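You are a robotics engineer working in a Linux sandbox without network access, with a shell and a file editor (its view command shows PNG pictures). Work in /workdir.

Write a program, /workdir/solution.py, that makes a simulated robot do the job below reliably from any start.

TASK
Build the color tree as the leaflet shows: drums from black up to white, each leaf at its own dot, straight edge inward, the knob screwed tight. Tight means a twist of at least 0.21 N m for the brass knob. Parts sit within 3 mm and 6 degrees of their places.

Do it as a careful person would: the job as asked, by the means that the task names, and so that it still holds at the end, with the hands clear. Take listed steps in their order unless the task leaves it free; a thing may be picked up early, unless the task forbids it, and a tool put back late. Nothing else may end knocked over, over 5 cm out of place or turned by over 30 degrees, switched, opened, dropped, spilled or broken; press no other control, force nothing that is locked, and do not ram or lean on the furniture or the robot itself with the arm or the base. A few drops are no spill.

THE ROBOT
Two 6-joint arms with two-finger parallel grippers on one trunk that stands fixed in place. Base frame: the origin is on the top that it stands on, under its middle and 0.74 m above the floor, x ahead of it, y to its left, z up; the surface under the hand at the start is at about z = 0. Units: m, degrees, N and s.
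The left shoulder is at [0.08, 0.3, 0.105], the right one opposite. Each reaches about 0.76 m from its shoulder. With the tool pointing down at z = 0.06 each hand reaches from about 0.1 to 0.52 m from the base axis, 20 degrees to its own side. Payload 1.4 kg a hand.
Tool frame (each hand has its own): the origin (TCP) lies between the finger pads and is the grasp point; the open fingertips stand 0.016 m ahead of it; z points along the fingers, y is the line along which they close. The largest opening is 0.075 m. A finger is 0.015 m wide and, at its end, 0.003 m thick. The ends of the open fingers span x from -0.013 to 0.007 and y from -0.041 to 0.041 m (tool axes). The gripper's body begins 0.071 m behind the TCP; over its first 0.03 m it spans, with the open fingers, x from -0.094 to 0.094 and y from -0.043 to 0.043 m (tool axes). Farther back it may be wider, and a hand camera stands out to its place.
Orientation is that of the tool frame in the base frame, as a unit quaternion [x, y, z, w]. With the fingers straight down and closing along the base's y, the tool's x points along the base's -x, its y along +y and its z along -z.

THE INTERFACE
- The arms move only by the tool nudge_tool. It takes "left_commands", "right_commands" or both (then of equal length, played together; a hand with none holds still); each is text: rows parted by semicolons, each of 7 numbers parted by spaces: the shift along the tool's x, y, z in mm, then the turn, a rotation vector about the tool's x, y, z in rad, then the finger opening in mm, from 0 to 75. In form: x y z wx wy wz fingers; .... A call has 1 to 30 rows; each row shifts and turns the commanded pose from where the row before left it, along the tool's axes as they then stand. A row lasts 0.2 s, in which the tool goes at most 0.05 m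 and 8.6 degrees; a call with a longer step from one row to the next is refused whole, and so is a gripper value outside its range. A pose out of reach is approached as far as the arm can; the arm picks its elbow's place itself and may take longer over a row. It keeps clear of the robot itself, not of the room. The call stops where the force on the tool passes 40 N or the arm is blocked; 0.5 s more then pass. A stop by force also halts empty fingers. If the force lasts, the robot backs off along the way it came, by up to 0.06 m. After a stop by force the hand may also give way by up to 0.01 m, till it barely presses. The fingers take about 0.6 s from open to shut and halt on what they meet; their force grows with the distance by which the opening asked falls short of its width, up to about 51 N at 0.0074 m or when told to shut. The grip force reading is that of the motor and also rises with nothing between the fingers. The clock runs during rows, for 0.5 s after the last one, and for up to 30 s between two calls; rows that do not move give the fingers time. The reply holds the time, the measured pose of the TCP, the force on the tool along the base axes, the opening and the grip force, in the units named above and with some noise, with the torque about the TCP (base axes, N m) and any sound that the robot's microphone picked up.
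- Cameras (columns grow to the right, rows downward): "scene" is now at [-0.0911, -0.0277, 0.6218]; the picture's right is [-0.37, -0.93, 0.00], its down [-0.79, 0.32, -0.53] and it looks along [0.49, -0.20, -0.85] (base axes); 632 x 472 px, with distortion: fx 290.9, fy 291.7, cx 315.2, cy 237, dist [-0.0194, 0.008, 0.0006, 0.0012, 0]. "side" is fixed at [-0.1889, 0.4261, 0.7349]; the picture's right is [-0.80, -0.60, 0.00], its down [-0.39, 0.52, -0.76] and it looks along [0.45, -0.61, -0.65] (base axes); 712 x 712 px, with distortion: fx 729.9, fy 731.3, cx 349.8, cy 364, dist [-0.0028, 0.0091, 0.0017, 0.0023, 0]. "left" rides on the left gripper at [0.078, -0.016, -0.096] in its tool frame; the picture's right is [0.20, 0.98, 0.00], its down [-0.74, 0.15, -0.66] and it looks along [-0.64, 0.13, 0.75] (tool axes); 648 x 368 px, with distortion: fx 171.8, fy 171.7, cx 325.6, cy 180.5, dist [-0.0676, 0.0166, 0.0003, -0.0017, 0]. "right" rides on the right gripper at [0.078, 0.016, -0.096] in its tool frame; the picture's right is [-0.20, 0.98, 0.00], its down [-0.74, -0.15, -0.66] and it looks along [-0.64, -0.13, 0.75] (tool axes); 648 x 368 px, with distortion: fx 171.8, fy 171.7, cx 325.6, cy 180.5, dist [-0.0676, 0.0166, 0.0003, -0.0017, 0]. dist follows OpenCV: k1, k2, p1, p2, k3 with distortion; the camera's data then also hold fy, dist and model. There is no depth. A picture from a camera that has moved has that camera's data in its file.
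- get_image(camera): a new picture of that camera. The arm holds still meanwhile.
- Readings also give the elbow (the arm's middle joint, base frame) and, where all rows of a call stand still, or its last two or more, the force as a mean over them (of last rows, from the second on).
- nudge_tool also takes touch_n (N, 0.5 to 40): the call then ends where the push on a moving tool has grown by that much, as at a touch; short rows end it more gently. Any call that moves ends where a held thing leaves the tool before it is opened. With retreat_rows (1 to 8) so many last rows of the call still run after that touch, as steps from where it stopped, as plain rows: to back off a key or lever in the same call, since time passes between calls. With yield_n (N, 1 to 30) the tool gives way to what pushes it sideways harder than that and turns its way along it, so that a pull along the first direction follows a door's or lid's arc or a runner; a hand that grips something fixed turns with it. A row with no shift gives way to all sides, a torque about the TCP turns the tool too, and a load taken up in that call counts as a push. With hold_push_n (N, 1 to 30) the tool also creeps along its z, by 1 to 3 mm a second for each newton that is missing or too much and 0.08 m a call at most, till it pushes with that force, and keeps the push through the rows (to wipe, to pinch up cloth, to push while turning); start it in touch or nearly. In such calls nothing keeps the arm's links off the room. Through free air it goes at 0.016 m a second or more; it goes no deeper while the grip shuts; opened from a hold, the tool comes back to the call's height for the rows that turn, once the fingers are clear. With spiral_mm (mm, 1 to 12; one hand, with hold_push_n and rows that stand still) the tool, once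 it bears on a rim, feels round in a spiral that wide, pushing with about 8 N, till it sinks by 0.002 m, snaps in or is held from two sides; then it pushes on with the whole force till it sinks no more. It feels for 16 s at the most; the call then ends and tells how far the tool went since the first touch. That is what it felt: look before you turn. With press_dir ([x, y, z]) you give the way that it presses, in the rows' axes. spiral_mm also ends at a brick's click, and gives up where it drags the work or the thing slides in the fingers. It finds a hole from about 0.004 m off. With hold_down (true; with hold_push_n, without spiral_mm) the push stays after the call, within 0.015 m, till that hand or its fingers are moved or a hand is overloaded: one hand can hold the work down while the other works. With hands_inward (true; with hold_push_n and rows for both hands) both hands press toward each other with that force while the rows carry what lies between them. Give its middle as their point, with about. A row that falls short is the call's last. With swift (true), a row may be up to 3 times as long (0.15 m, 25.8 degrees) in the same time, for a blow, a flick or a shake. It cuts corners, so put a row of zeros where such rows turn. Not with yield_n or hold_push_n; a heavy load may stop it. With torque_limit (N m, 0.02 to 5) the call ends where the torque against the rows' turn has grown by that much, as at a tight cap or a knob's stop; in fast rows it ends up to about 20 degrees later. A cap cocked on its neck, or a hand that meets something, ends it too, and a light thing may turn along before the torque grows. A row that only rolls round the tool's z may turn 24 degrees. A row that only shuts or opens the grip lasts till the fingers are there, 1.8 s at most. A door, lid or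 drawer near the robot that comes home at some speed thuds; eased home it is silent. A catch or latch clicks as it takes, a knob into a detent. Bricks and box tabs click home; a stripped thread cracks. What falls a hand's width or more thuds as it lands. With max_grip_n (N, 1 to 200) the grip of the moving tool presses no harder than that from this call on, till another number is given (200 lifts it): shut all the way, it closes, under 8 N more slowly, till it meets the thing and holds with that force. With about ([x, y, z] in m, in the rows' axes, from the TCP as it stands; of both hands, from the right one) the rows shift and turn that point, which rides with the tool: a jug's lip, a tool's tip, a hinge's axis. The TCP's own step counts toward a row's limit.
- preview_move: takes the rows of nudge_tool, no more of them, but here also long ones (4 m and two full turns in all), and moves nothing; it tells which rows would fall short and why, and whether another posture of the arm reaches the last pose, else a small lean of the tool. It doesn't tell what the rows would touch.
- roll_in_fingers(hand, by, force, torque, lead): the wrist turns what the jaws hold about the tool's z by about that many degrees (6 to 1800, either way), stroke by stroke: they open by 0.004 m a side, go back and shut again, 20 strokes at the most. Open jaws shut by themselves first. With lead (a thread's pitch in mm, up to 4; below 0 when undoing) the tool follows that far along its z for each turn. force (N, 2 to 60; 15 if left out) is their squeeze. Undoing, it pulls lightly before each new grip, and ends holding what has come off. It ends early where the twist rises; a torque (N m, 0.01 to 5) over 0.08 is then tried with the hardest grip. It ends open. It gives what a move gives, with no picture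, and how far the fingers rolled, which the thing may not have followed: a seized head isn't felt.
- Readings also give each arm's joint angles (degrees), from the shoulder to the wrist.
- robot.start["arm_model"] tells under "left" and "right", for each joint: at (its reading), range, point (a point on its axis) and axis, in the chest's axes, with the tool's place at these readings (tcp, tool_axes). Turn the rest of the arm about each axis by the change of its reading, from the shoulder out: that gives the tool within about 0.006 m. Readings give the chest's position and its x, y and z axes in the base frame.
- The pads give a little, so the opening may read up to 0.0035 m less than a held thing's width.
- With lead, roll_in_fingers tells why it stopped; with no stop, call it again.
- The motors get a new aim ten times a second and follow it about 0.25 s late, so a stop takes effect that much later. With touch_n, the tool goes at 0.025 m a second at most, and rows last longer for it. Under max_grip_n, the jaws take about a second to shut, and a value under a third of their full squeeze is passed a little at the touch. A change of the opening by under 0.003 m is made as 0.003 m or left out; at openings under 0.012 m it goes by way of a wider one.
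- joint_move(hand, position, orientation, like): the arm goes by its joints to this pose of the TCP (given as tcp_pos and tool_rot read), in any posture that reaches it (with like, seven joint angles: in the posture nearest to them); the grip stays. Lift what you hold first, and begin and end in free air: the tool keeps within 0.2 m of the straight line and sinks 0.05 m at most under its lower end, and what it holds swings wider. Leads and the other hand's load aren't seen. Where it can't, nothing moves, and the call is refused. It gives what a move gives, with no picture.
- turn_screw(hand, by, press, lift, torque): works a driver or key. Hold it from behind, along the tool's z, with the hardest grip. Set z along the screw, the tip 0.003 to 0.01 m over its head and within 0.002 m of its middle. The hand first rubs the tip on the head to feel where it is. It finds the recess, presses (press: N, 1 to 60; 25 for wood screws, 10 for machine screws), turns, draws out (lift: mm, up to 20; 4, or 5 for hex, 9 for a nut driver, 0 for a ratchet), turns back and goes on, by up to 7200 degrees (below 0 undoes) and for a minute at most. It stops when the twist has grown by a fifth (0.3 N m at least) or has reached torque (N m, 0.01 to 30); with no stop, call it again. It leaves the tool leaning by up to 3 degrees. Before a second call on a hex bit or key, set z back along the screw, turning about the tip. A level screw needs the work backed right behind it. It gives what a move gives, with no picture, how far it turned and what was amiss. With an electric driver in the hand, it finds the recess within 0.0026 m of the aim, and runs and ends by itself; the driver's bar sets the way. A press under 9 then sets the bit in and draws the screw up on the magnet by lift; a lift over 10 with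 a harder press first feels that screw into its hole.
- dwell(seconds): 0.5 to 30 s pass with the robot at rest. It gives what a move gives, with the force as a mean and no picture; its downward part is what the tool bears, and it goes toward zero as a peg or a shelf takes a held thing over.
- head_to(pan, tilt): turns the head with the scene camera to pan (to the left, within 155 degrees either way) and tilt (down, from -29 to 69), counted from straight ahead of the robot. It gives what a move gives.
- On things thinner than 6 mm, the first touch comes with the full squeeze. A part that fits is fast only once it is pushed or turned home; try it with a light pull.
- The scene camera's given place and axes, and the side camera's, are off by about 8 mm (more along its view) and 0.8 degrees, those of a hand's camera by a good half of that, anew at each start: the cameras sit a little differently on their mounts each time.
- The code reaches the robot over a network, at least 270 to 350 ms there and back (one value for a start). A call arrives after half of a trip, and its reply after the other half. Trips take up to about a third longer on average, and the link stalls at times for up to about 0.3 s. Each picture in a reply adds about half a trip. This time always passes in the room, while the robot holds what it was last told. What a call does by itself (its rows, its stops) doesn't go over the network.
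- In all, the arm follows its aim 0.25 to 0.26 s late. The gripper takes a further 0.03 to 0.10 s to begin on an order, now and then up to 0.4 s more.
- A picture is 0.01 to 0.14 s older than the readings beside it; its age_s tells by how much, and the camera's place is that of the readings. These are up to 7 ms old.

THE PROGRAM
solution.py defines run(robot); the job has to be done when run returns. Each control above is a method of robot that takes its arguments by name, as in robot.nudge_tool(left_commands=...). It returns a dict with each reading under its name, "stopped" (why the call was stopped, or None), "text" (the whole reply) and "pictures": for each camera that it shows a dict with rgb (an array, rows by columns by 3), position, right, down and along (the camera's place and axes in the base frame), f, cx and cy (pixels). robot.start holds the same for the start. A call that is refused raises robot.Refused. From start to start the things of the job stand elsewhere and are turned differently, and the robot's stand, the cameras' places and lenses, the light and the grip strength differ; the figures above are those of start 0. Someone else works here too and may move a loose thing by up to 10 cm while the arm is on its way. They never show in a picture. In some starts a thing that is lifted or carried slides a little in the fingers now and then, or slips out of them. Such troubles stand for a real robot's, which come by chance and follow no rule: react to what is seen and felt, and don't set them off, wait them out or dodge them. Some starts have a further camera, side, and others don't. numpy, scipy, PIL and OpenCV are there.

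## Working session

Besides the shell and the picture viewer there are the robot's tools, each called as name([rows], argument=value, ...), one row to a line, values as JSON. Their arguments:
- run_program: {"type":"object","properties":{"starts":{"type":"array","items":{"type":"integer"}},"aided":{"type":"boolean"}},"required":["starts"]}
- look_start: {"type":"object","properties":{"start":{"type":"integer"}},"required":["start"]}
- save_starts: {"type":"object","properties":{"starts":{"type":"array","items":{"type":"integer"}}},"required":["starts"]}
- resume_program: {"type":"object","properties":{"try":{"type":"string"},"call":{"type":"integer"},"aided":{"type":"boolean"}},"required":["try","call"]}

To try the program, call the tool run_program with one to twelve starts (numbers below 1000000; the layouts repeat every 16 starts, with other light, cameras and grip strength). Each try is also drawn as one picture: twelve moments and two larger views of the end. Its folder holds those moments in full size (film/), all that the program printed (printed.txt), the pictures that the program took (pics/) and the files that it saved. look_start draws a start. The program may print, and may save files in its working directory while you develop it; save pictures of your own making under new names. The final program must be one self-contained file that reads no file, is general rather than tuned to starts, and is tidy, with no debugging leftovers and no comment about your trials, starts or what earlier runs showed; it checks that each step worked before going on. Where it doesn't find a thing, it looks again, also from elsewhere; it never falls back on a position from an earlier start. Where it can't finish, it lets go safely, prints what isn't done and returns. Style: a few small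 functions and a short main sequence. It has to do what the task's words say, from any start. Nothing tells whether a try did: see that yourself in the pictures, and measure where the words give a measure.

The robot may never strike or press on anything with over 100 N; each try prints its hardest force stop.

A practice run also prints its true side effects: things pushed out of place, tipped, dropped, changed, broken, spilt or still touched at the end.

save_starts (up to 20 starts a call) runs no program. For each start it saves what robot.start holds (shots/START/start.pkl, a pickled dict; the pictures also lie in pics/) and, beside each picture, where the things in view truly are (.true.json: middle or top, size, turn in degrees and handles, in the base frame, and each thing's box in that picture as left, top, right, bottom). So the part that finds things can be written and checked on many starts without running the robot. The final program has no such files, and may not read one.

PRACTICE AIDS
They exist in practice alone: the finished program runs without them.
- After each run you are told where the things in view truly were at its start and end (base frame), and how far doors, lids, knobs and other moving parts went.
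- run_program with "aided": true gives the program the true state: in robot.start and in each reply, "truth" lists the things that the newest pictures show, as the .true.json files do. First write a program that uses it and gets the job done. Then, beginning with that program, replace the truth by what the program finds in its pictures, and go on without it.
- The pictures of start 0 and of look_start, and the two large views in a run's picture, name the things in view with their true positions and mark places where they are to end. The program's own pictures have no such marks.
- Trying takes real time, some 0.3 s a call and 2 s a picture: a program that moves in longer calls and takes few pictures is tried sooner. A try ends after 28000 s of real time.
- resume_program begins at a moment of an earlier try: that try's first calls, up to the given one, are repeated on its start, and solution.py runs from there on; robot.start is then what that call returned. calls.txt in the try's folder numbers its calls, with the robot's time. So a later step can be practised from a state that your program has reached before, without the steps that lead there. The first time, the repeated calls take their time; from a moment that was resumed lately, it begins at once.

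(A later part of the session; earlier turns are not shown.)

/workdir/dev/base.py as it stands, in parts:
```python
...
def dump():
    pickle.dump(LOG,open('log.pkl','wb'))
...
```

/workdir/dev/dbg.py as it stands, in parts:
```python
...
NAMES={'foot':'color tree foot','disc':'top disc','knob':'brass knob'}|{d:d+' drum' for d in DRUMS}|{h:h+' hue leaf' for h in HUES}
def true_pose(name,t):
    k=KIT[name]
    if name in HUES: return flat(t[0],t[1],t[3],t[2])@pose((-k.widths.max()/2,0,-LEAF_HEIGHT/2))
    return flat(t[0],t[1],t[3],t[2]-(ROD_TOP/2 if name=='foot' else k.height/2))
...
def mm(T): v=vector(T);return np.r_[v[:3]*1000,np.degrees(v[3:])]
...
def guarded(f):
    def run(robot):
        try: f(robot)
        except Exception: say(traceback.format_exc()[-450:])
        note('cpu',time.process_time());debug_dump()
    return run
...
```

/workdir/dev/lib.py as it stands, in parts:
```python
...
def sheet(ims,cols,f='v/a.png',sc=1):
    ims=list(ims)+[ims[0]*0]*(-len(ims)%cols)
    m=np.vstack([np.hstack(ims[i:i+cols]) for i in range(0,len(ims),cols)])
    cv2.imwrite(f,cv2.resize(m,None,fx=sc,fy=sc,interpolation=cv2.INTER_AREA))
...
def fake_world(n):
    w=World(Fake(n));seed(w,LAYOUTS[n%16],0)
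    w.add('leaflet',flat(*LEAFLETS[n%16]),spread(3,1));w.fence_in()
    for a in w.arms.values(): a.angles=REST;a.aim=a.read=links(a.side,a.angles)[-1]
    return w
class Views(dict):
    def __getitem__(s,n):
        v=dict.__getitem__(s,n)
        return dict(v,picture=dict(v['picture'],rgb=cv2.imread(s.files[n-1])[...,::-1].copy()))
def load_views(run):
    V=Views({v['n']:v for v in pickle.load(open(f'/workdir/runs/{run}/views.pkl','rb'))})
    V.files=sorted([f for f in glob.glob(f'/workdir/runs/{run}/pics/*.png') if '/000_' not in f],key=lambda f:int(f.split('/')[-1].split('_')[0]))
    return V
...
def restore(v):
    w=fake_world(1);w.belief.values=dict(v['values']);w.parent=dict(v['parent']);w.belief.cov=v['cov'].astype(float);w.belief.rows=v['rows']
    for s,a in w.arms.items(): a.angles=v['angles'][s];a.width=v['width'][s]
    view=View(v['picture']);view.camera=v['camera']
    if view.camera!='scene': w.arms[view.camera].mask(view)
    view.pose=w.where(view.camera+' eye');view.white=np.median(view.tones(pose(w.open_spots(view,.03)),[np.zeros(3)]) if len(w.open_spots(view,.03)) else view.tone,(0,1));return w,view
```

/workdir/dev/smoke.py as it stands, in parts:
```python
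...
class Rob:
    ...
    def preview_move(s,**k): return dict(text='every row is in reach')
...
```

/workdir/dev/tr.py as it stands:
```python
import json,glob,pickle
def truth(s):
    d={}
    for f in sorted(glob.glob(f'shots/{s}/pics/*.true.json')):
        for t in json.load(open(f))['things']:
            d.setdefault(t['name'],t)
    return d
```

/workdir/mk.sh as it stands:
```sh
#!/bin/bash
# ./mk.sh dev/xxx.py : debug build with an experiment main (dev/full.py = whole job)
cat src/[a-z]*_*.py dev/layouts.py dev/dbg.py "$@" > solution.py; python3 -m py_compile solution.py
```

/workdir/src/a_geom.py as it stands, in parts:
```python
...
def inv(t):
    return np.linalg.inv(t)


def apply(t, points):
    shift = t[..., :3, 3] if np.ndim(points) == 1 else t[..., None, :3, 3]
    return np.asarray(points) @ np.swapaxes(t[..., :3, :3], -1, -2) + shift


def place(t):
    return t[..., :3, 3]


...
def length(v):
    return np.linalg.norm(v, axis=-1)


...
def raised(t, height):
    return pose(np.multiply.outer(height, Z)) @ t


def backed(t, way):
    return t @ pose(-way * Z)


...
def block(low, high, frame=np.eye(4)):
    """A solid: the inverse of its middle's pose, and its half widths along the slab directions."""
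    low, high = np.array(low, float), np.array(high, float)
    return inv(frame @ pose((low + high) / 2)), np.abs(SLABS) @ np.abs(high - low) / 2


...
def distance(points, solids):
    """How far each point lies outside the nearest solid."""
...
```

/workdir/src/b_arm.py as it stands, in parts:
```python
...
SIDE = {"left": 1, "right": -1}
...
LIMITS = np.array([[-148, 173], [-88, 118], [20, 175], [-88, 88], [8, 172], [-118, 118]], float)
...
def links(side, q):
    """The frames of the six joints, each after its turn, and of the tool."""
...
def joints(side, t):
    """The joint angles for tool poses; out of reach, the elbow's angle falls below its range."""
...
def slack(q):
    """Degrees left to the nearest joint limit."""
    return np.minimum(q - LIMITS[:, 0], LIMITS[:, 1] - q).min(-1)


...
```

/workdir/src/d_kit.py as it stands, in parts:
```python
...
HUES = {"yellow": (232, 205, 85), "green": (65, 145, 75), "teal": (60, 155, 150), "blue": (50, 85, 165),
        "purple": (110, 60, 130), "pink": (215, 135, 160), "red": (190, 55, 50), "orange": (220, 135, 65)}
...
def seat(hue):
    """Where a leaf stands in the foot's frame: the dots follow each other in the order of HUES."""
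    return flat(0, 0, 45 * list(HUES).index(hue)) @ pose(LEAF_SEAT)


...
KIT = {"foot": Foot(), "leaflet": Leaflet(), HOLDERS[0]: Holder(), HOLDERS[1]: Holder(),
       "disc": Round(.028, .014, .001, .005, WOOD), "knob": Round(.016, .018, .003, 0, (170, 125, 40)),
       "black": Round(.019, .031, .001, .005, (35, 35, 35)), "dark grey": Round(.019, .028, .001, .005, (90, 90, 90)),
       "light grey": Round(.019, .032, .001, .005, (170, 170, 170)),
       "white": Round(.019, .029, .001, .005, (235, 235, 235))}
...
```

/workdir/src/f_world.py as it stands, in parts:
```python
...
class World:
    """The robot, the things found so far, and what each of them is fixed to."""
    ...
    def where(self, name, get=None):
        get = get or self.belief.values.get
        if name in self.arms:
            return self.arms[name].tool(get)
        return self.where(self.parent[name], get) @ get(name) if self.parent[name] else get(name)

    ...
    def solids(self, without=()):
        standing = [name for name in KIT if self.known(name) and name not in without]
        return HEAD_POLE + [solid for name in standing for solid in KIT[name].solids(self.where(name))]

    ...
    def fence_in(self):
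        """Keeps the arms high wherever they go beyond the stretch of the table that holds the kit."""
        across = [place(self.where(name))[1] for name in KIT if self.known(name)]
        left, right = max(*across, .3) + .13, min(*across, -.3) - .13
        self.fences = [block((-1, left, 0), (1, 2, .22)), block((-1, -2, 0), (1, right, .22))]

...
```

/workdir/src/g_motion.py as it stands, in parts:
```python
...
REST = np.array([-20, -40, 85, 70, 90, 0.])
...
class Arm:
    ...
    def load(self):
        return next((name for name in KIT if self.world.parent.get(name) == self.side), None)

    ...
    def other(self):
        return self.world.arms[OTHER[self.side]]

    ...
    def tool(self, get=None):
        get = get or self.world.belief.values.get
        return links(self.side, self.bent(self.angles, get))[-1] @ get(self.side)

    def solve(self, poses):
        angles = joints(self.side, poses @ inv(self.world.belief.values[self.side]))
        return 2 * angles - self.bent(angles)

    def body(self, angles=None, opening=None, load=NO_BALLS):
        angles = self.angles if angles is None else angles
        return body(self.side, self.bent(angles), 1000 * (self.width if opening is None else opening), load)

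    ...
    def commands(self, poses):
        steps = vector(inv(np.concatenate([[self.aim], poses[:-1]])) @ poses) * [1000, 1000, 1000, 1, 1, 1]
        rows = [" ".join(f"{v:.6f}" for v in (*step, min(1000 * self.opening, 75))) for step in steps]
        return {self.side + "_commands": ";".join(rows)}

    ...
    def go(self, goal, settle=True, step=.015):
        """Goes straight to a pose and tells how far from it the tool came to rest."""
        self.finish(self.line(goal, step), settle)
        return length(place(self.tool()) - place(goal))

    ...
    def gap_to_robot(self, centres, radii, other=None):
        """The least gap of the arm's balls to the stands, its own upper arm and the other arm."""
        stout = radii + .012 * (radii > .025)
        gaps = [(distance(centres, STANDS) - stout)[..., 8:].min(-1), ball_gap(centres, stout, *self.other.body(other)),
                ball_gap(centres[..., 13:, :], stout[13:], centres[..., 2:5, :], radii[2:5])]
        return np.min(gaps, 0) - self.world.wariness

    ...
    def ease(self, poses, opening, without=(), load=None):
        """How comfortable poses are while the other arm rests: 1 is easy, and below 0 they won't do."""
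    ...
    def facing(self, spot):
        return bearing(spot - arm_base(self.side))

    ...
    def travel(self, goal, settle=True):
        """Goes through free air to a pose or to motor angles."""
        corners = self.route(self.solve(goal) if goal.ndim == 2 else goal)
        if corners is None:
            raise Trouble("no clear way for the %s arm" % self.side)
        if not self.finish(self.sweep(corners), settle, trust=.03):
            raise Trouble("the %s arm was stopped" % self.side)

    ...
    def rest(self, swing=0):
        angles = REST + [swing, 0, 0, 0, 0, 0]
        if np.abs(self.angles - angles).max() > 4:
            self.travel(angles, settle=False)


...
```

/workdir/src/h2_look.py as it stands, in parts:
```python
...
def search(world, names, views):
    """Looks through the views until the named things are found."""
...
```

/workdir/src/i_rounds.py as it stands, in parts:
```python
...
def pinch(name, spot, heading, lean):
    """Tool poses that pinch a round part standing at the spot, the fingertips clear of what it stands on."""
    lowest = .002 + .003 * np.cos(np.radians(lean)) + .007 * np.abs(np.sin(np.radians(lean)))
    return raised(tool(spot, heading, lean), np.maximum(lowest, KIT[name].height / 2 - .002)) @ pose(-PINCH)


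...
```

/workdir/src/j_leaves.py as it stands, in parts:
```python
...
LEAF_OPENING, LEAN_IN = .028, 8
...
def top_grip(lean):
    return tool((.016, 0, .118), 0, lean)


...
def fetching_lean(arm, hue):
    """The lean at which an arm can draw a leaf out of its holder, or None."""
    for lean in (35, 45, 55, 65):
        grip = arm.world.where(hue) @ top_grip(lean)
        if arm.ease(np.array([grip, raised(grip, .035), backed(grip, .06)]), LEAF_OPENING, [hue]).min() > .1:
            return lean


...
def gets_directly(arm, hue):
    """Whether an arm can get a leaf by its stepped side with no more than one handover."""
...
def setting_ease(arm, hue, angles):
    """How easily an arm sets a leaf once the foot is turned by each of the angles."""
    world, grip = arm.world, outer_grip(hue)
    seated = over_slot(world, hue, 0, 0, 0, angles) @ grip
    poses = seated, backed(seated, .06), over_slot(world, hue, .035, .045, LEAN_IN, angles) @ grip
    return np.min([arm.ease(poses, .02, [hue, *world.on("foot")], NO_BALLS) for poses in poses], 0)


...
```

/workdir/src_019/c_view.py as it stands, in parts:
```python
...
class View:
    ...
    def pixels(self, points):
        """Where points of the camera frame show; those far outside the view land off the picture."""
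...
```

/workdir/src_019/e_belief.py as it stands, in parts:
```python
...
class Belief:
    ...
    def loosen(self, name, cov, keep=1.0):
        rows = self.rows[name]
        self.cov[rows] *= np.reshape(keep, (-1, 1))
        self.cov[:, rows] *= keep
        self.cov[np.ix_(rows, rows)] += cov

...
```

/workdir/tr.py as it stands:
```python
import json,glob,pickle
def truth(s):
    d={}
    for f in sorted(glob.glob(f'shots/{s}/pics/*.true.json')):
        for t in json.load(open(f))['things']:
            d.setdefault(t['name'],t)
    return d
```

```bash
cd /workdir && cat > dev/t45.py <<'E'
from lib import *
import re
# true vs believed misfit of seated leaves over time (run-length coded)
for d in sorted(glob.glob(f'runs/{sys.argv[1]}*')):
    V=pickle.load(open(d+'/views.pkl','rb'));s=''
    for h in HUES:
        tr=[];be=[]
        for v in V:
            if v['parent'].get(h)=='foot' and NAMES[h] in v['truth'] and NAMES['foot'] in v['truth']:
                F=true_pose('foot',v['truth'][NAMES['foot']]);F[2,3]=0;mid=KIT[h].corners.max(0)/2
                t=apply(inv(F@seat(h)),np.array(v['truth'][NAMES[h]][:3]))-mid
                b=apply(inv(seat(h))@v['values'][h],mid)-mid
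                tr.append((v['n'],t*1000,v['truth'][NAMES[h]][4],b*1000))
        bad=[x for x in tr if length(x[1][:2])>2.2];bb=[x for x in tr if length(x[3][:2])>2.2]
        if len(bad)>1: s+=f"\n   {h} TRUE {len(bad)}/{len(tr)} views {bad[0][0]}-{bad[-1][0]} t{bad[-1][1].round(1)} tilt{bad[-1][2]} b{bad[-1][3].round(1)}"
        if bb: s+=f"\n   {h} bel {len(bb)}/{len(tr)} views {bb[0][0]}-{bb[-1][0]} b{bb[-1][3].round(1)} t{bb[-1][1].round(1)} tilt{bb[-1][2]}"
    print(d[5:],s)
E
python3 dev/t45.py 023 | cut -c1-150
```

```text
023_start65 
   pink bel 9/58 views 214-222 b[-2.3  0.2 -1.1] t[0.2 0.1 0. ] tilt1
   red bel 3/37 views 182-184 b[-3.4  0.3  2.1] t[-0.1  0.1  0. ] tilt1
023_start66 
   teal bel 10/269 views 130-139 b[-1.9  1.2 -1.1] t[ 0.5 -0.   0. ] tilt1
   orange bel 17/166 views 177-193 b[ 1.6  2.4 -1.5] t[-0.5 -0.4  0. ] tilt1
023_start67 
023_start69 
   yellow TRUE 40/160 views 240-285 t[0. 3. 0.] tilt3 b[ 0.   1.5 -2.1]
   green TRUE 32/194 views 254-285 t[0.1 3.5 0. ] tilt3 b[-0.2  0.6 -1.6]
   blue TRUE 50/228 views 60-109 t[-0.3 -3.2  0. ] tilt3 b[-0.6 -2.9 -0.8]
   blue bel 50/228 views 61-110 b[-0.6 -2.9 -0.8] t[ 0.3 -0.1  0. ] tilt0
   orange TRUE 28/128 views 258-285 t[0.1 3.5 0. ] tilt3 b[-0.2  0.3 -0.6]
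023_start70 
   pink bel 1/27 views 174-174 b[-2.2  0.5 -1.2] t[-0.5  0.   0. ] tilt1
   red bel 13/43 views 157-169 b[-4.9  0.3  4.3] t[ 0.1 -0.5  0. ] tilt1
023_start72 
   yellow TRUE 95/218 views 258-363 t[-0.3  3.2  0. ] tilt3 b[ 0.2  1.9 -2.1]
   green bel 3/263 views 100-102 b[-3.8  0.4  1.6] t[-0.7  0.1  0. ] tilt1
023_start76 
023_start77 
   blue TRUE 118/336 views 319-436 t[-0.9  2.7  0. ] tilt3 b[ 0.   0.5 -1.3]
023_start78 
   blue TRUE 18/198 views 74-91 t[-0.7 -3.7  0. ] tilt3 b[-1.6 -0.5 -0.8]
   pink bel 18/103 views 177-265 b[ 0.1  2.5 -0.1] t[0.1 0.4 0. ] tilt1
023_start79 
   green TRUE 2/142 views 161-162 t[-0.3  3.7  0. ] tilt3 b[-0.4  3.3 -0.8]
   green bel 5/142 views 162-166 b[-0.2  3.  -0.8] t[0.6 2.1 0. ] tilt3
```

```bash
cd /workdir && grep -A12 'c173\] retake' runs/023_start69/log.txt | cut -c1-200; python3 - <<'E'
import pickle
for s,cs in ((69,(175,224)),(72,(599,))):
  R=pickle.load(open(f'runs/023_start{s}/replies.pkl','rb'))
  for r in R:
    if r['n'] in cs: print(r['n'],[l for l in r['text'].split('\n') if 'reach' in l or 'joint angles' in l])
E
grep -B22 -A3 'missed the purple' runs/023_start70/log.txt | cut -c1-170
```

```text
[439s c173] retake blue 2.850
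[441s c174]      left at [229. 364. 382.] err [-0.   2.7  0.2] 1.6 F [0.2 0.  0.2] M [-0.02, -0.01, 0.02] w 0.020 0.100
[445s c175]      right at [ 271. -264.  128.] err [ 1.7 -2.4 18.8] 3.3 F [ 0.5 -0.2  2.2] M [-0.07, 0.11, 0.03] w 0.029 0.100
[445s c175] TROUBLE the right arm cannot get there
[446s c176]      right at [ 272. -264.  128.] err [0.2 0.4 0.2] 0.2 F [ 0.8 -0.5  2.4] M [-0.03, 0.14, 0.07] w 0.045 0.100
[448s c177]      right at [ 272. -264.  128.] err [ 36.1  18.4 -29.6] 0.1 F [0.5 0.4 1.6] M [-0.01, 0.16, 0.07] w 0.045 0.100
[448s c177] next teal left 0
[449s c178]      left at [229. 364. 382.] err [-0.   2.7  0. ] 1.6 F [-0.1  0.   0.2] M [0.04, 0.02, -0.01] w 0.020 0.000
[454s c179]      right at [ 305. -517.  163.] err [-0.9  0.4 -7.6] 1.2 F [ 0.9 -0.8  0.4] M [-0.01, 0.02, -0.01] w 0.028 0.000
[454s c180]   fit #114 61 r second holder 0.46/57  inn [-0.3 -0.3 -0.5 -0.1  0.1  0.1] 
[454s c180]   fit #115 61 r teal 0.48/65  inn [-0.5 -0.  -0.2  0.1  0.1  0.2]  vs truth [-8.2 -4.5  1. ] [-0.7  0.8 -0.5] tilt 1
[454s c180]   fit #116 61 r pink 0.40/73  inn [-0.6  0.1 -0.2  0.4  0.5 -0.1]  vs truth [-7.1 -4.4  0.7] [-0.4  0.9 -0.6] tilt 1
[454s c180]   fit #117 61 r orange 0.52/73  inn [-0.3  0.2 -0.1  0.   0.1 -0. ]  vs truth [-7.7 -4.   0.7] [-0.7  0.7 -0.9] tilt 1
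175 ['left_joint angles: [-26.0, -40.3, 0.0, 85.5, 69.4, 84.1, -1.0]', 'right_joint angles: [-2.5, -54.4, 0.0, 146.9, 37.0, 67.4, -27.0]', "right hand out of reach, approached as far as the arm can: row 14 (row 14: the arm would meet the robot's body; short by 0.014 m and 2.0 degrees)"]
224 ['left_joint angles: [-21.4, -40.6, 0.0, 85.2, 69.2, 88.9, 0.4]', 'right_joint angles: [-2.3, -51.6, 0.0, 147.8, 35.0, 69.1, -23.8]', "right hand out of reach, approached as far as the arm can: row 14 (row 14: the arm would meet the robot's body; short by 0.007 m and 2.0 degrees)"]
599 ['left_joint angles: [-22.4, -40.4, 0.0, 85.7, 69.0, 87.1, -0.9]', 'right_joint angles: [73.4, 58.9, 0.0, 45.1, 35.8, 67.5, -26.2]', 'right hand out of reach, approached as far as the arm can: row 2 (row 2: the arm would meet the other arm; short by 0.003 m and 0.0 degrees)']
[699s c281]   fit #198 101 l purple 0.33/75  inn [ 0.1 -0.1 -0.1 -0.   0.   0. ]  vs truth [-5.2  1.7 -0.6] [0.  0.5 0.6] tilt 0
[699s c281]   fit #199 101 l red 0.48/69  inn [ 0.1 -0.3 -0.1 -0.1  0.1  0.2]  vs truth [-5.9  0.8 -0.4] [-0.2  0.5  0.9] tilt 0
[699s c281] expect first holder 0.407
[699s c281] grip purple [-2.1  0.2 -1.  -0.2 -0.3 -0. ]
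[701s c282]      left at [407. 262. 131.] err [0.2 0.1 0.4] 0.2 F [ 0.4 -0.3  0.5] M [0.0, 0.04, 0.0] w 0.003 57.200
[703s c283]      left at [405. 262. 161.] err [-2.   0.1 -5.5] 0.6 F [-0.8 -0.5 -1.2] M [0.03, -0.02, 0.03] w 0.003 56.800
[705s c284]      left at [360. 276. 180.] err [ 3.  -0.  -0.5] 0.4 F [ 1.4 -0.2  0.5] M [-0.02, 0.0, -0.02] w 0.003 56.500
[705s c284] meeting 144 1.000 0.012
[712s c285]      left at [243.  51. 161.] err [-0.   0.5 -1.2] 0.5 F [ 0.2 -0.4 -0.5] M [-0.01, 0.03, 0.02] w 0.003 57.400
[712s c286]   fit #200 102 s purple 0.41/74  inn [-6.7 -0.5 -2.2  0.2  1.9 -0.3]  vs truth [-0.8 10.5  9.1] [-0.2  8.8  0.3] tilt 11
[712s c287]   fit #201 103 l purple 0.40/63  inn [-1.6  0.4 -1.4  0.1  0.5 -0.3]  vs truth [-0.4 10.8  8.2] [-0.2  8.9  0.3] tilt 11
[720s c288]      right at [188. -32. 150.] err [0.9 1.1 1.3] 0.6 F [ 0.3  0.8 -0.3] M [-0.02, -0.02, -0.05] w 0.028 0.100
[720s c289]   fit #202 104 r purple 0.25/63  inn [-2.4 -0.4  2.3 -0.2  0.3 -0.3]  vs truth [-0.3 12.5 10.7] [-0.5  9.1  0.1] tilt 11
[724s c290]      right at [227. -38. 148.] err [ 0.3 -0.2 -1.1] 0.1 F [ 0.4  0.6 -0.2] M [0.0, 0.01, -0.02] w 0.028 0.000
[724s c291]   fit #203 105 r purple 0.31/72  inn [-0.1  0.1  0.  -0.1  0.  -0.1]  vs truth [-0.2 10.9  9. ] [-0.4  8.9  0.3] tilt 11
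[728s c292]      right at [234.   8. 123.] err [-0.9 -0.8 -0.2] 0.4 F [-0.2  0.3 -0.5] M [-0.01, -0.01, -0.01] w 0.028 0.100
[728s c293]   fit #204 106 r purple 0.25/75  inn [-0.5 -0.5  0.4 -0.1 -0.1 -0.5]  vs truth [-0.8 11.5  9.5] [-0.5  8.9 -0.2] tilt 11
[732s c294]      right at [237.  33. 106.] err [-1.4 -1.7 -2.4] 0.8 F [-0.3 -0.8 -0.6] M [0.18, -0.07, -0.04] w 0.028 0.000
[732s c295]   fit #205 107 r purple 0.20/70  inn [-0.3  0.4  0.4 -0.2  0.1  0.1]  vs truth [-0.5 10.4  9.7] [-0.7  9.1  0.3] tilt 11
[732s c295] grip purple [ 2.9  1.6 -1.3 -0.   0.9  0.1]
[735s c296]      right at [239.  36. 108.] err [ 0.6  0.3 -0.3] 0.3 F [ 1.5  0.8 -1.3] M [0.03, 0.0, 0.0] w 0.028 0.800
[742s c297]      right at [239.  36. 108.] err [-0.1  0.1 -0.1] 0.1 F [ 0.5 -0.6 -0.4] M [0.09, 0.05, -0.01] w 0.028 56.800
[742s c297] TROUBLE the fingers missed the purple leaf
[743s c298]      right at [239.  36. 108.] err [-0.   0.1 -0.1] 0.2 F [ 0.3 -0.6 -0.8] M [-0.02, 0.0, 0.02] w 0.043 0.000
[745s c299]      right at [235.  -3. 139.] err [3.1 4.2 7.2] 1.3 F [-0.1  1.1 -0.2] M [0.02, -0.05, -0.04] w 0.043 0.000
[745s c299] next purple right 0
```

```bash
cd /workdir && grep -E "\] (next|stroke|turned|carry|barred|aside|TROUBLE|surveyed)" runs/023_start67/log.txt | cut -c1-170 | head -40; cat > dev/t46.py <<'E'
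from lib import *
V=load_views('023_start67');v=V[max(V)]
w,view=restore(v);w.fence_in();w.home=place(w.where('foot'))
angles=np.arange(-180,180,4)
for h in ('purple','pink','red','orange'):
    for a in w.arms.values():
        e=setting_ease(a,h,angles);print(h,a.side,'direct',gets_directly(a,h),'fetch',fetching_lean(a,h),'max',e.max().round(2),angles[e>.15])
print(mm(w.where('foot')))
E
python3 dev/t46.py | cut -c1-200
```

```text
[157s c51] surveyed [ 8. 10. 18.  6.  5.  9.  2. 12. 19. 18. 13. 13. 14. 18. 16.]
[161s c52] carry black 1.073 left 45 -144.680
[209s c72] carry dark grey 2.063 left 10 -78.409
[209s c72] aside dark grey ('left', -78, np.int64(10))
[246s c87] carry dark grey 1.783 right 30 100.008
[255s c90] TROUBLE the dark grey drum is not where it was
[255s c91] carry dark grey 1.173 right 35 108.953
[301s c111] barred light grey 1.045 left 35 -94.559
[301s c111] barred light grey 1.011 left 30 -94.559
[301s c111] carry light grey 0.831 left 40 -104.559
[350s c131] carry white 1.026 left 45 -142.184
[393s c150] next green right -80
[393s c150] stroke right 25 90.768 -80.000 [281.5 -28.7  -0.4  -0.2   0.3 -68. ]
[439s c164] turned -80.000 13.531 [-10.3  -5.5  -0. ] -146.907 [0.27, -0.043, 0.087, -150.0, 0]
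[439s c164] next green right 0
[540s c208] next blue left 112
[540s c208] stroke right 35 -4.744 112.000 [ 272.2  -35.5    0.1   -0.     0.  -147. ]
[580s c220] turned 112.000 13.531 [-8.8 -9.8 -0. ] -35.567 [0.272, -0.048, 0.087, -38.0, 0]
[580s c220] next blue left 0
[680s c263] next teal left 48
[680s c263] stroke right 25 26.481 48.000 [274.7 -39.7   0.1   0.    0.1 -35.4]
[717s c274] turned 48.000 13.531 [-9.2 -5.1 -0. ] 12.420 [0.271, -0.043, 0.087, 10.0, 0]
[717s c274] next teal left 0
[819s c317] next yellow right -108
[819s c317] stroke right 30 105.101 -108.000 [273.6 -35.3   0.1   0.    0.   12.5]
[861s c329] turned -108.000 13.531 [-10.3  -1.5  -0. ] -95.421 [0.268, -0.039, 0.087, -98.0, 0]
[861s c329] next yellow right 0
[966s c373] TROUBLE no arm can set the purple leaf
[971s c375] TROUBLE no arm can set the purple leaf
[971s c375] TROUBLE no arm can set the purple leaf
[971s c375] TROUBLE no arm can set the purple leaf
[971s c375] TROUBLE no arm can set the purple leaf
[971s c375] TROUBLE no arm can set the purple leaf
purple left direct None fetch None max 1.0 [-24 -20 -16 -12  -8  -4   0   4   8  12  16  20  24  28  56  60  64  68]
purple right direct None fetch None max 1.0 [-180 -176 -172 -168 -164 -160  112  116  120  124  156  160  164  168  172  176]
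pink left direct 35 fetch None max 1.0 [-36 -32 -28 -24 -20  12  16  20]
pink right direct None fetch 35 max 1.0 [ 68  72  76  80 112 116 120 124 128 132 136 140 144 148 152 156]
red left direct None fetch None max 1.0 [-84 -80 -76 -72 -68 -64 -32 -28 -24]
red right direct None fetch None max 1.0 [ 24  28  32  36  68  72  76  80  84  88  92  96 100 104 108]
orange left direct 35 fetch None max 1.0 [-128 -124 -120 -116 -112 -108  -76  -72  -68]
orange right direct None fetch 35 max 1.0 [-24 -20 -16 -12  -8  20  24  28  32  36  40  44  48  52  56  60  64]
[271.26 -31.39   0.04  -0.     0.01 -95.48]
```

```bash
cd /workdir && cat > dev/t46.py <<'E'
from lib import *
V=load_views('023_start67');v=V[max(V)]
w,view=restore(v);w.fence_in();w.home=place(w.where('foot'))
a=w.arms['left']
for h in ('purple','red'):
  print(h,mm(w.belief.values[h]))
  for lean in (25,35,45,55,65):
    grip=w.where(h)@top_grip(lean);P=np.array([grip, raised(grip, .035), backed(grip, .06)])
    q=a.solve(P);cen,rad=a.body(q,LEAF_OPENING)
    near=sorted((round((distance(cen,KIT[n].solids(w.where(n)))-rad).min()*1000),n,int((distance(cen,KIT[n].solids(w.where(n)))-rad).min(0).argmin())) for n in KIT if n!=h)[:2]
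    print('  ',lean,a.ease(P,LEAF_OPENING,[h]),slack(q).round(),a.gap_to_robot(cen,rad,REST)*1000,near)
E
python3 dev/t46.py | cut -c1-200; grep -h "fit.* l purple" runs/023_start67/log.txt | tail -4 | cut -c1-170
```

```text
purple [-21.18 -23.01   9.67   0.2    0.75   0.03]
   25 [-0.1   0.52  1.  ] [36. 28. 21.] [116.07 129.71 126.43] [(2, 'red', 30), (63, 'disc', 0)]
   35 [-0.11  0.54  1.  ] [44. 36. 29.] [107.15 116.57 105.78] [(2, 'red', 30), (63, 'disc', 0)]
   45 [-0.11  0.56  1.  ] [43. 45. 36.] [ 88.79 107.26  86.31] [(2, 'red', 30), (63, 'disc', 0)]
   55 [-0.1   0.6   0.44] [35. 43. 38.] [72.62 98.28 71.54] [(2, 'red', 30), (63, 'disc', 0)]
   65 [-0.09  0.65 -0.65] [26. 34. 25.] [62.41 84.45 52.11] [(2, 'red', 30), (63, 'disc', 0)]
red [-20.64  23.23   9.58   5.6    0.05   0.18]
   25 [-0.11  0.59  1.  ] [34. 27. 20.] [ 91.17 106.54 109.97] [(2, 'purple', 31), (63, 'disc', 0)]
   35 [-0.1  0.6  1. ] [43. 35. 27.] [80.59 91.16 84.62] [(2, 'purple', 31), (63, 'disc', 0)]
   45 [-0.09  0.62  1.  ] [41. 44. 34.] [71.9  79.57 61.94] [(2, 'purple', 31), (63, 'disc', 0)]
   55 [-0.1   0.64 -0.13] [32. 40. 37.] [64.89 71.95 47.55] [(2, 'purple', 35), (63, 'disc', 0)]
   65 [-0.08  0.17 -1.62] [23. 31. 25.] [55.45 63.58 32.49] [(2, 'purple', 31), (63, 'disc', 0)]
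[456s c171]   fit #98 61 l purple 0.44/75  inn [-0.2  0.4 -0.3  0.2  0.2 -0. ]  vs truth [-9.5 10.4 -0.7] [0.1 0.6 2.4] tilt 0
[871s c332]   fit #222 113 l purple 0.41/64  inn [ 0.2 -0.3  0.1  0.2  0.2  0.3]  vs truth [-8.6 10.7 -0.3] [0.3 0.8 2.8] tilt 0
[875s c334]   fit #226 114 l purple 0.39/75  inn [ 0.1 -0.  -0.1  0.1  0.1  0.2]  vs truth [-8.6 10.9 -0.6] [0.3 0.8 2.8] tilt 0
[879s c336]   fit #230 115 l purple 0.31/69  inn [-0.2 -0.4  0.  -0.   0.1  0. ]  vs truth [-8.7 10.4 -0.5] [0.2 0.9 2.7] tilt 0
```

```bash
cd /workdir && grep -E "barred knob" runs/023_start70/log.txt | head -24 | cut -d']' -f2 | tr '\n' ';' | cut -c1-900; echo; grep -n "preview" runs/023_start70/calls.txt | sed -n '12,14p' | cut -c1-200; cat > dev/t47.py <<'E'
from lib import *
V=load_views('023_start70');ims=[]
for n in V:
    v=dict.__getitem__(V,n)
    view=View(dict(v['picture'],rgb=np.zeros((4,4,3))));
    if v['camera']!='scene': view.pose=v['where'][v['camera']+' eye']
    p=apply(inv(view.pose),np.array([.141,-.324,.01]));uv=view.pixels(p)
    if p[2]>0 and 40<uv[0]<600 and 30<uv[1]<340 and 'brass knob' in v['truth']: ims.append((length(p),n,uv))
ims.sort(key=lambda x:x[0]);print([(round(d,2),n) for d,n,_ in ims[:10]])
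out=[]
for d,n,uv in ims[:1]+ims[3:4]+ims[8:9]:
    u,v=uv.astype(int);im=cv2.getRectSubPix(V[n]['picture']['rgb'][...,::-1].copy(),(160,130),(float(u),float(v)));out.append(cv2.resize(im,None,fx=3,fy=3,interpolation=cv2.INTER_CUBIC))
s=cv2.imread('shots/6/pics/000_side.png') if os.path.exists('shots/6/pics/000_side.png') else None
print(os.listdir('shots/6/pics'))
sheet(out,3)
E
python3 dev/t47.py
```

```text
 barred knob 1.405 right -35 -17.718; barred knob 1.170 right -30 -17.718; barred knob 1.038 right -35 32.282; barred knob 1.008 right -30 -7.718; barred knob 0.934 right -35 42.282; barred knob 0.864 right -30 2.282; barred knob 0.855 right -25 -27.718; barred knob 0.848 right -35 52.282; barred knob 0.840 right -40 52.282; barred knob 0.817 right -15 52.282; barred knob 0.769 right -20 52.282; barred knob 0.757 right -10 52.282; barred knob 0.757 right -5 42.282; barred knob 0.740 right -30 12.282; barred knob 0.688 right -45 62.282; barred knob 0.678 right -25 52.282; barred knob 0.663 right -20 -37.718; barred knob 0.644 right -25 -17.718; barred knob 0.643 right -40 62.282; barred knob 0.641 right -30 22.282; barred knob 0.590 right -35 62.282; barred knob 1.405 right -35 -17.718; barred knob 1.170 right -30 -17.718; barred knob 1.038 right -35 32.282;

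583:583 1409.9 s preview_move
584:584 1410.2 s preview_move
585:585 1410.5 s preview_move
[(np.float64(0.2), 37), (np.float64(0.21), 38), (np.float64(0.22), 36), (np.float64(0.25), 35), (np.float64(0.32), 24), (np.float64(0.32), 23), (np.float64(0.34), 22), (np.float64(0.37), 21), (np.float64(0.39), 183), (np.float64(0.41), 75)]
['000_scene.png', '000_left.json', '000_left.png', '000_side.true.json', '000_scene.json', '000_scene.true.json', '000_right.true.json', '000_right.png', '000_left.true.json', '000_side.json', '000_right.json', '000_side.png']
```

View /workdir/v/a.png

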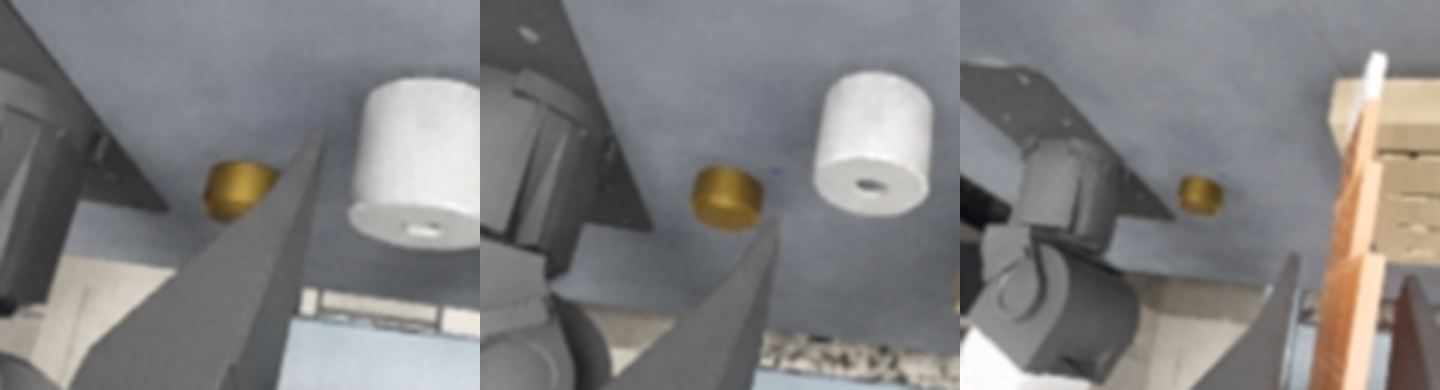

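```bash
cd /workdir
cat > dev/x9.py <<'E'
def run(robot):
    world=World(robot);out=[];rng=np.random.default_rng(0);spot=np.array([.141,-.324,0])
    world.fences=[block((.25,-1,0),(1,1,.16))]
    for a in world.arms.values(): a.go(tool(place(a.tool()) * [1, 1, 0] + .24 * Z, a.facing(place(a.tool())), 35), False, .03)
    for a in world.arms.values(): a.rest()
    for side,n,stage in (('right',500,tool((.23,-.33,.2),-10,10)),('left',120,tool((.2,-.1,.2),-70,50))):
        a=world.arms[side];a.other.rest();a.opening=.04;a.travel(stage);k=0
        while k<n:
            lean,sl,up,op=rng.uniform(-65,55),rng.uniform(-130,130),rng.choice([0,.005]),rng.choice([.04,.052])
            g=raised(pinch('knob',spot,a.facing(spot)+sl,lean),up);q=joints(side,g)
            if slack(q)<0: continue
            c,r=a.body(q,op)
            if (c[:22,2]-r[:22])[2:].min()<0: continue
            k+=1;a.opening=op;q0=joints(side,raised(backed(g,.05),.02))
            path=np.vstack([np.linspace(a.angles,q0,7)[1:],q]);P=links(side,np.clip(path,*LIMITS.T))[-1]
            t=robot.preview_move(**a.commands(P))['text']
            out.append((side,lean,sl,up,op,q,t))
    pickle.dump(out,open('prev.pkl','wb'))
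run=guarded(run)
E
./mk.sh dev/x9.py
```

```text
(no output)
```

run_program(starts=[70], aided=true)

```text
start 70: the program ran to its end; ended at 221 s after 628 calls; force stops 0; side effects: none; picture: runs/024_start70/film.png
truly, at the start (base frame, m): color tree foot middle [0.414, -0.006, 0.087], turned 179.0 degrees; black drum middle [0.168, -0.127, 0.016], turned 113.0 degrees; dark grey drum middle [0.254, 0.148, 0.014], turned -54.0 degrees; light grey drum middle [0.194, -0.25, 0.016], turned -49.0 degrees; white drum middle [0.173, 0.108, 0.015], turned -77.0 degrees; green hue leaf middle [0.453, 0.345, 0.075], turned -15.0 degrees; red hue leaf middle [0.441, 0.301, 0.076], turned -15.0 degrees; purple hue leaf middle [0.429, 0.256, 0.076], turned -15.0 degrees; yellow hue leaf middle [0.418, 0.212, 0.075], turned -15.0 degrees; blue hue leaf middle [0.311, -0.211, 0.076], turned 8.0 degrees; pink hue leaf middle [0.318, -0.256, 0.075], turned 8.0 degrees; orange hue leaf middle [0.324, -0.298, 0.075], turned 8.0 degrees; teal hue leaf middle [0.32, -0.348, 0.075], turned 8.0 degrees; top disc middle [0.294, 0.379, 0.007], turned 65.0 degrees; brass knob middle [0.141, -0.324, 0.009], turned 60.0 degrees; leaf holder middle [0.3, -0.282, 0.012], turned -82.0 degrees
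truly, at the end (base frame, m): color tree foot middle [0.414, -0.006, 0.087], turned 179.0 degrees; black drum middle [0.168, -0.127, 0.016], turned 113.0 degrees; dark grey drum middle [0.254, 0.148, 0.014], turned -54.0 degrees; light grey drum middle [0.194, -0.25, 0.016], turned -49.0 degrees; white drum middle [0.173, 0.108, 0.015], turned -77.0 degrees; green hue leaf middle [0.453, 0.345, 0.075], turned -15.0 degrees; red hue leaf middle [0.441, 0.301, 0.076], turned -15.0 degrees; purple hue leaf middle [0.429, 0.256, 0.076], turned -15.0 degrees; yellow hue leaf middle [0.418, 0.212, 0.075], turned -15.0 degrees; blue hue leaf middle [0.311, -0.211, 0.076], turned 8.0 degrees; pink hue leaf middle [0.318, -0.256, 0.075], turned 8.0 degrees; orange hue leaf middle [0.324, -0.298, 0.075], turned 8.0 degrees; teal hue leaf middle [0.32, -0.348, 0.075], turned 8.0 degrees; top disc middle [0.294, 0.379, 0.007], turned 65.0 degrees; brass knob middle [0.141, -0.324, 0.009], turned 60.0 degrees; leaf holder middle [0.3, -0.282, 0.012], turned -82.0 degrees
```

```bash
cd /workdir && cat > dev/t48.py <<'E'
from lib import *
import re,collections
O=pickle.load(open('runs/024_start70/prev.pkl','rb'));w=fake_world(6)
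rows=[]
for side,lean,sl,up,op,q,t in O:
    a=w.arms[side];c,r=a.body(q,op);g=a.gap_to_robot(c,r,REST)
    m=re.search(r'row 7: ([^;]*); short by ([\d.]+) m and ([\d.]+)',t);any_=re.findall(r'row (\d): ([^;]*);',t)
    rows.append((side,lean,sl,up,op,g*1000,0 if 'fall short' not in t else float(m[2])*1000 if m else -1,m[1] if m else '',slack(q),t))
for side in SIDE:
    R=[r for r in rows if r[0]==side];print(side,len(R),collections.Counter(r[7] for r in R), 'ok',sum(r[6]==0 for r in R))
    for r in sorted(R,key=lambda r:(r[6]!=0,abs(r[6])))[:16]: print('  lean %.0f sl %.0f up %.3f op %.3f gap %.0f short %.0f %s slack %.0f'%r[1:9])
print([r[9] for r in rows if r[6]>0][3][:600])
E
python3 dev/t48.py | cut -c1-620
```

```text
left 120 Counter({'': 104, 'the arm would meet the other arm': 16}) ok 0
  lean 47 sl 37 up 0.005 op 0.052 gap -79 short -1  slack 22
  lean 45 sl 6 up 0.000 op 0.040 gap -47 short -1  slack 40
  lean 44 sl 31 up 0.005 op 0.052 gap -73 short -1  slack 20
  lean 43 sl 23 up 0.005 op 0.052 gap -67 short -1  slack 25
  lean 37 sl -1 up 0.000 op 0.052 gap -47 short -1  slack 12
  lean 42 sl -17 up 0.000 op 0.040 gap -39 short -1  slack 27
  lean 46 sl -21 up 0.005 op 0.040 gap -35 short -1  slack 34
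  lean 41 sl 31 up 0.000 op 0.040 gap -71 short -1  slack 10
  lean 38 sl 14 up 0.005 op 0.052 gap -58 short -1  slack 11
  lean 46 sl 25 up 0.005 op 0.040 gap -68 short -1  slack 32
  lean 41 sl -14 up 0.000 op 0.040 gap -40 short -1  slack 26
  lean 39 sl 21 up 0.000 op 0.040 gap -63 short -1  slack 11
  lean 43 sl 15 up 0.005 op 0.040 gap -59 short -1  slack 30
  lean 46 sl 41 up 0.005 op 0.052 gap -79 short -1  slack 9
  lean 46 sl 24 up 0.005 op 0.052 gap -67 short -1  slack 33
  lean 45 sl 2 up 0.005 op 0.052 gap -46 short -1  slack 38
right 500 Counter({'': 379, "the arm would meet the robot's body": 121}) ok 55
  lean -29 sl -20 up 0.000 op 0.040 gap -3 short 0  slack 22
  lean -28 sl -60 up 0.005 op 0.052 gap -22 short 0  slack 23
  lean -42 sl 45 up 0.005 op 0.040 gap -3 short 0  slack 17
  lean -44 sl -29 up 0.005 op 0.040 gap -5 short 0  slack 16
  lean -47 sl 23 up 0.005 op 0.052 gap 6 short 0  slack 14
  lean -44 sl 22 up 0.005 op 0.052 gap 3 short 0  slack 15
  lean -45 sl 20 up 0.005 op 0.052 gap 4 short 0  slack 15
  lean -41 sl 35 up 0.000 op 0.052 gap -3 short 0  slack 18
  lean -17 sl -54 up 0.000 op 0.040 gap -20 short 0  slack 26
  lean -43 sl -53 up 0.000 op 0.052 gap -21 short 0  slack 19
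  lean -28 sl -70 up 0.000 op 0.052 gap -31 short 0  slack 25
  lean -43 sl -21 up 0.005 op 0.040 gap -3 short 0  slack 15
  lean -43 sl -67 up 0.000 op 0.052 gap -34 short 0  slack 21
  lean -27 sl -32 up 0.005 op 0.040 gap -6 short 0  slack 22
  lean -36 sl -60 up 0.005 op 0.040 gap -23 short 0  slack 21
  lean -43 sl -8 up 0.005 op 0.052 gap -1 short 0  slack 15
right hand would fall short: row 7 (row 7: the arm would meet the robot's body; short by 0.076 m and 9.0 degrees; no clear posture reaches the last pose from here; it does with the tool turned by [-1.0, 26.0, -15.0] degrees about the base axes)
```

```bash
cd /workdir && cat >> dev/t48.py <<'E'
im=np.full((520,1080,3),255,np.uint8)
for r in rows:
    if r[0]!='right': continue
    p=(int(540+r[2]*4),int(260-r[1]*4));col=(0,170,0) if r[6]==0 else (200,200,200) if r[6]<0 else (0,0,255)
    cv2.putText(im,f'{r[5]:.0f}' if r[6]<=0 else f'{r[6]:.0f}',p,0,.38,col,2 if r[6]==0 and r[3]==0 else 1)
for l in range(-60,60,20): cv2.putText(im,str(l),(0,260-4*l),0,.5,(255,0,0),1)
for l in range(-120,130,30): cv2.putText(im,str(l),(540+4*l,515),0,.5,(255,0,0),1)
cv2.imwrite('v/a.png',im)
print(collections.Counter(re.sub(r'[\d.]+','#',r[9])[:110] for r in rows if r[6]<0 and r[0]=='right').most_common(4))
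E
python3 dev/t48.py | tail -1 | cut -c1-800; grep -h "fit.* knob" runs/023_start70/log.txt | head -4 | cut -c1-160
```

```text
[("right hand would fall short: row #, # (row #: the arm would meet the robot's body; short by # m and # degrees;", 182), ("right hand would fall short: row #, #, # (row #: the arm would meet the robot's body; short by # m and # degre", 133), ("right hand would fall short: row #, #, #, # (row #: the arm would meet the robot's body; short by # m and # de", 5), ('right hand would fall short: row #, # (row #: joint # at its end (# is at the shoulder); short by # m and # de', 3)]
[152s c49]   fit #31 20 l knob 0.44/50  inn [-7.1 -0.2 -0.3 -0.  -0.1 -0. ]  vs truth [-2.6 -0.1 -0.3]  tilt 0
```

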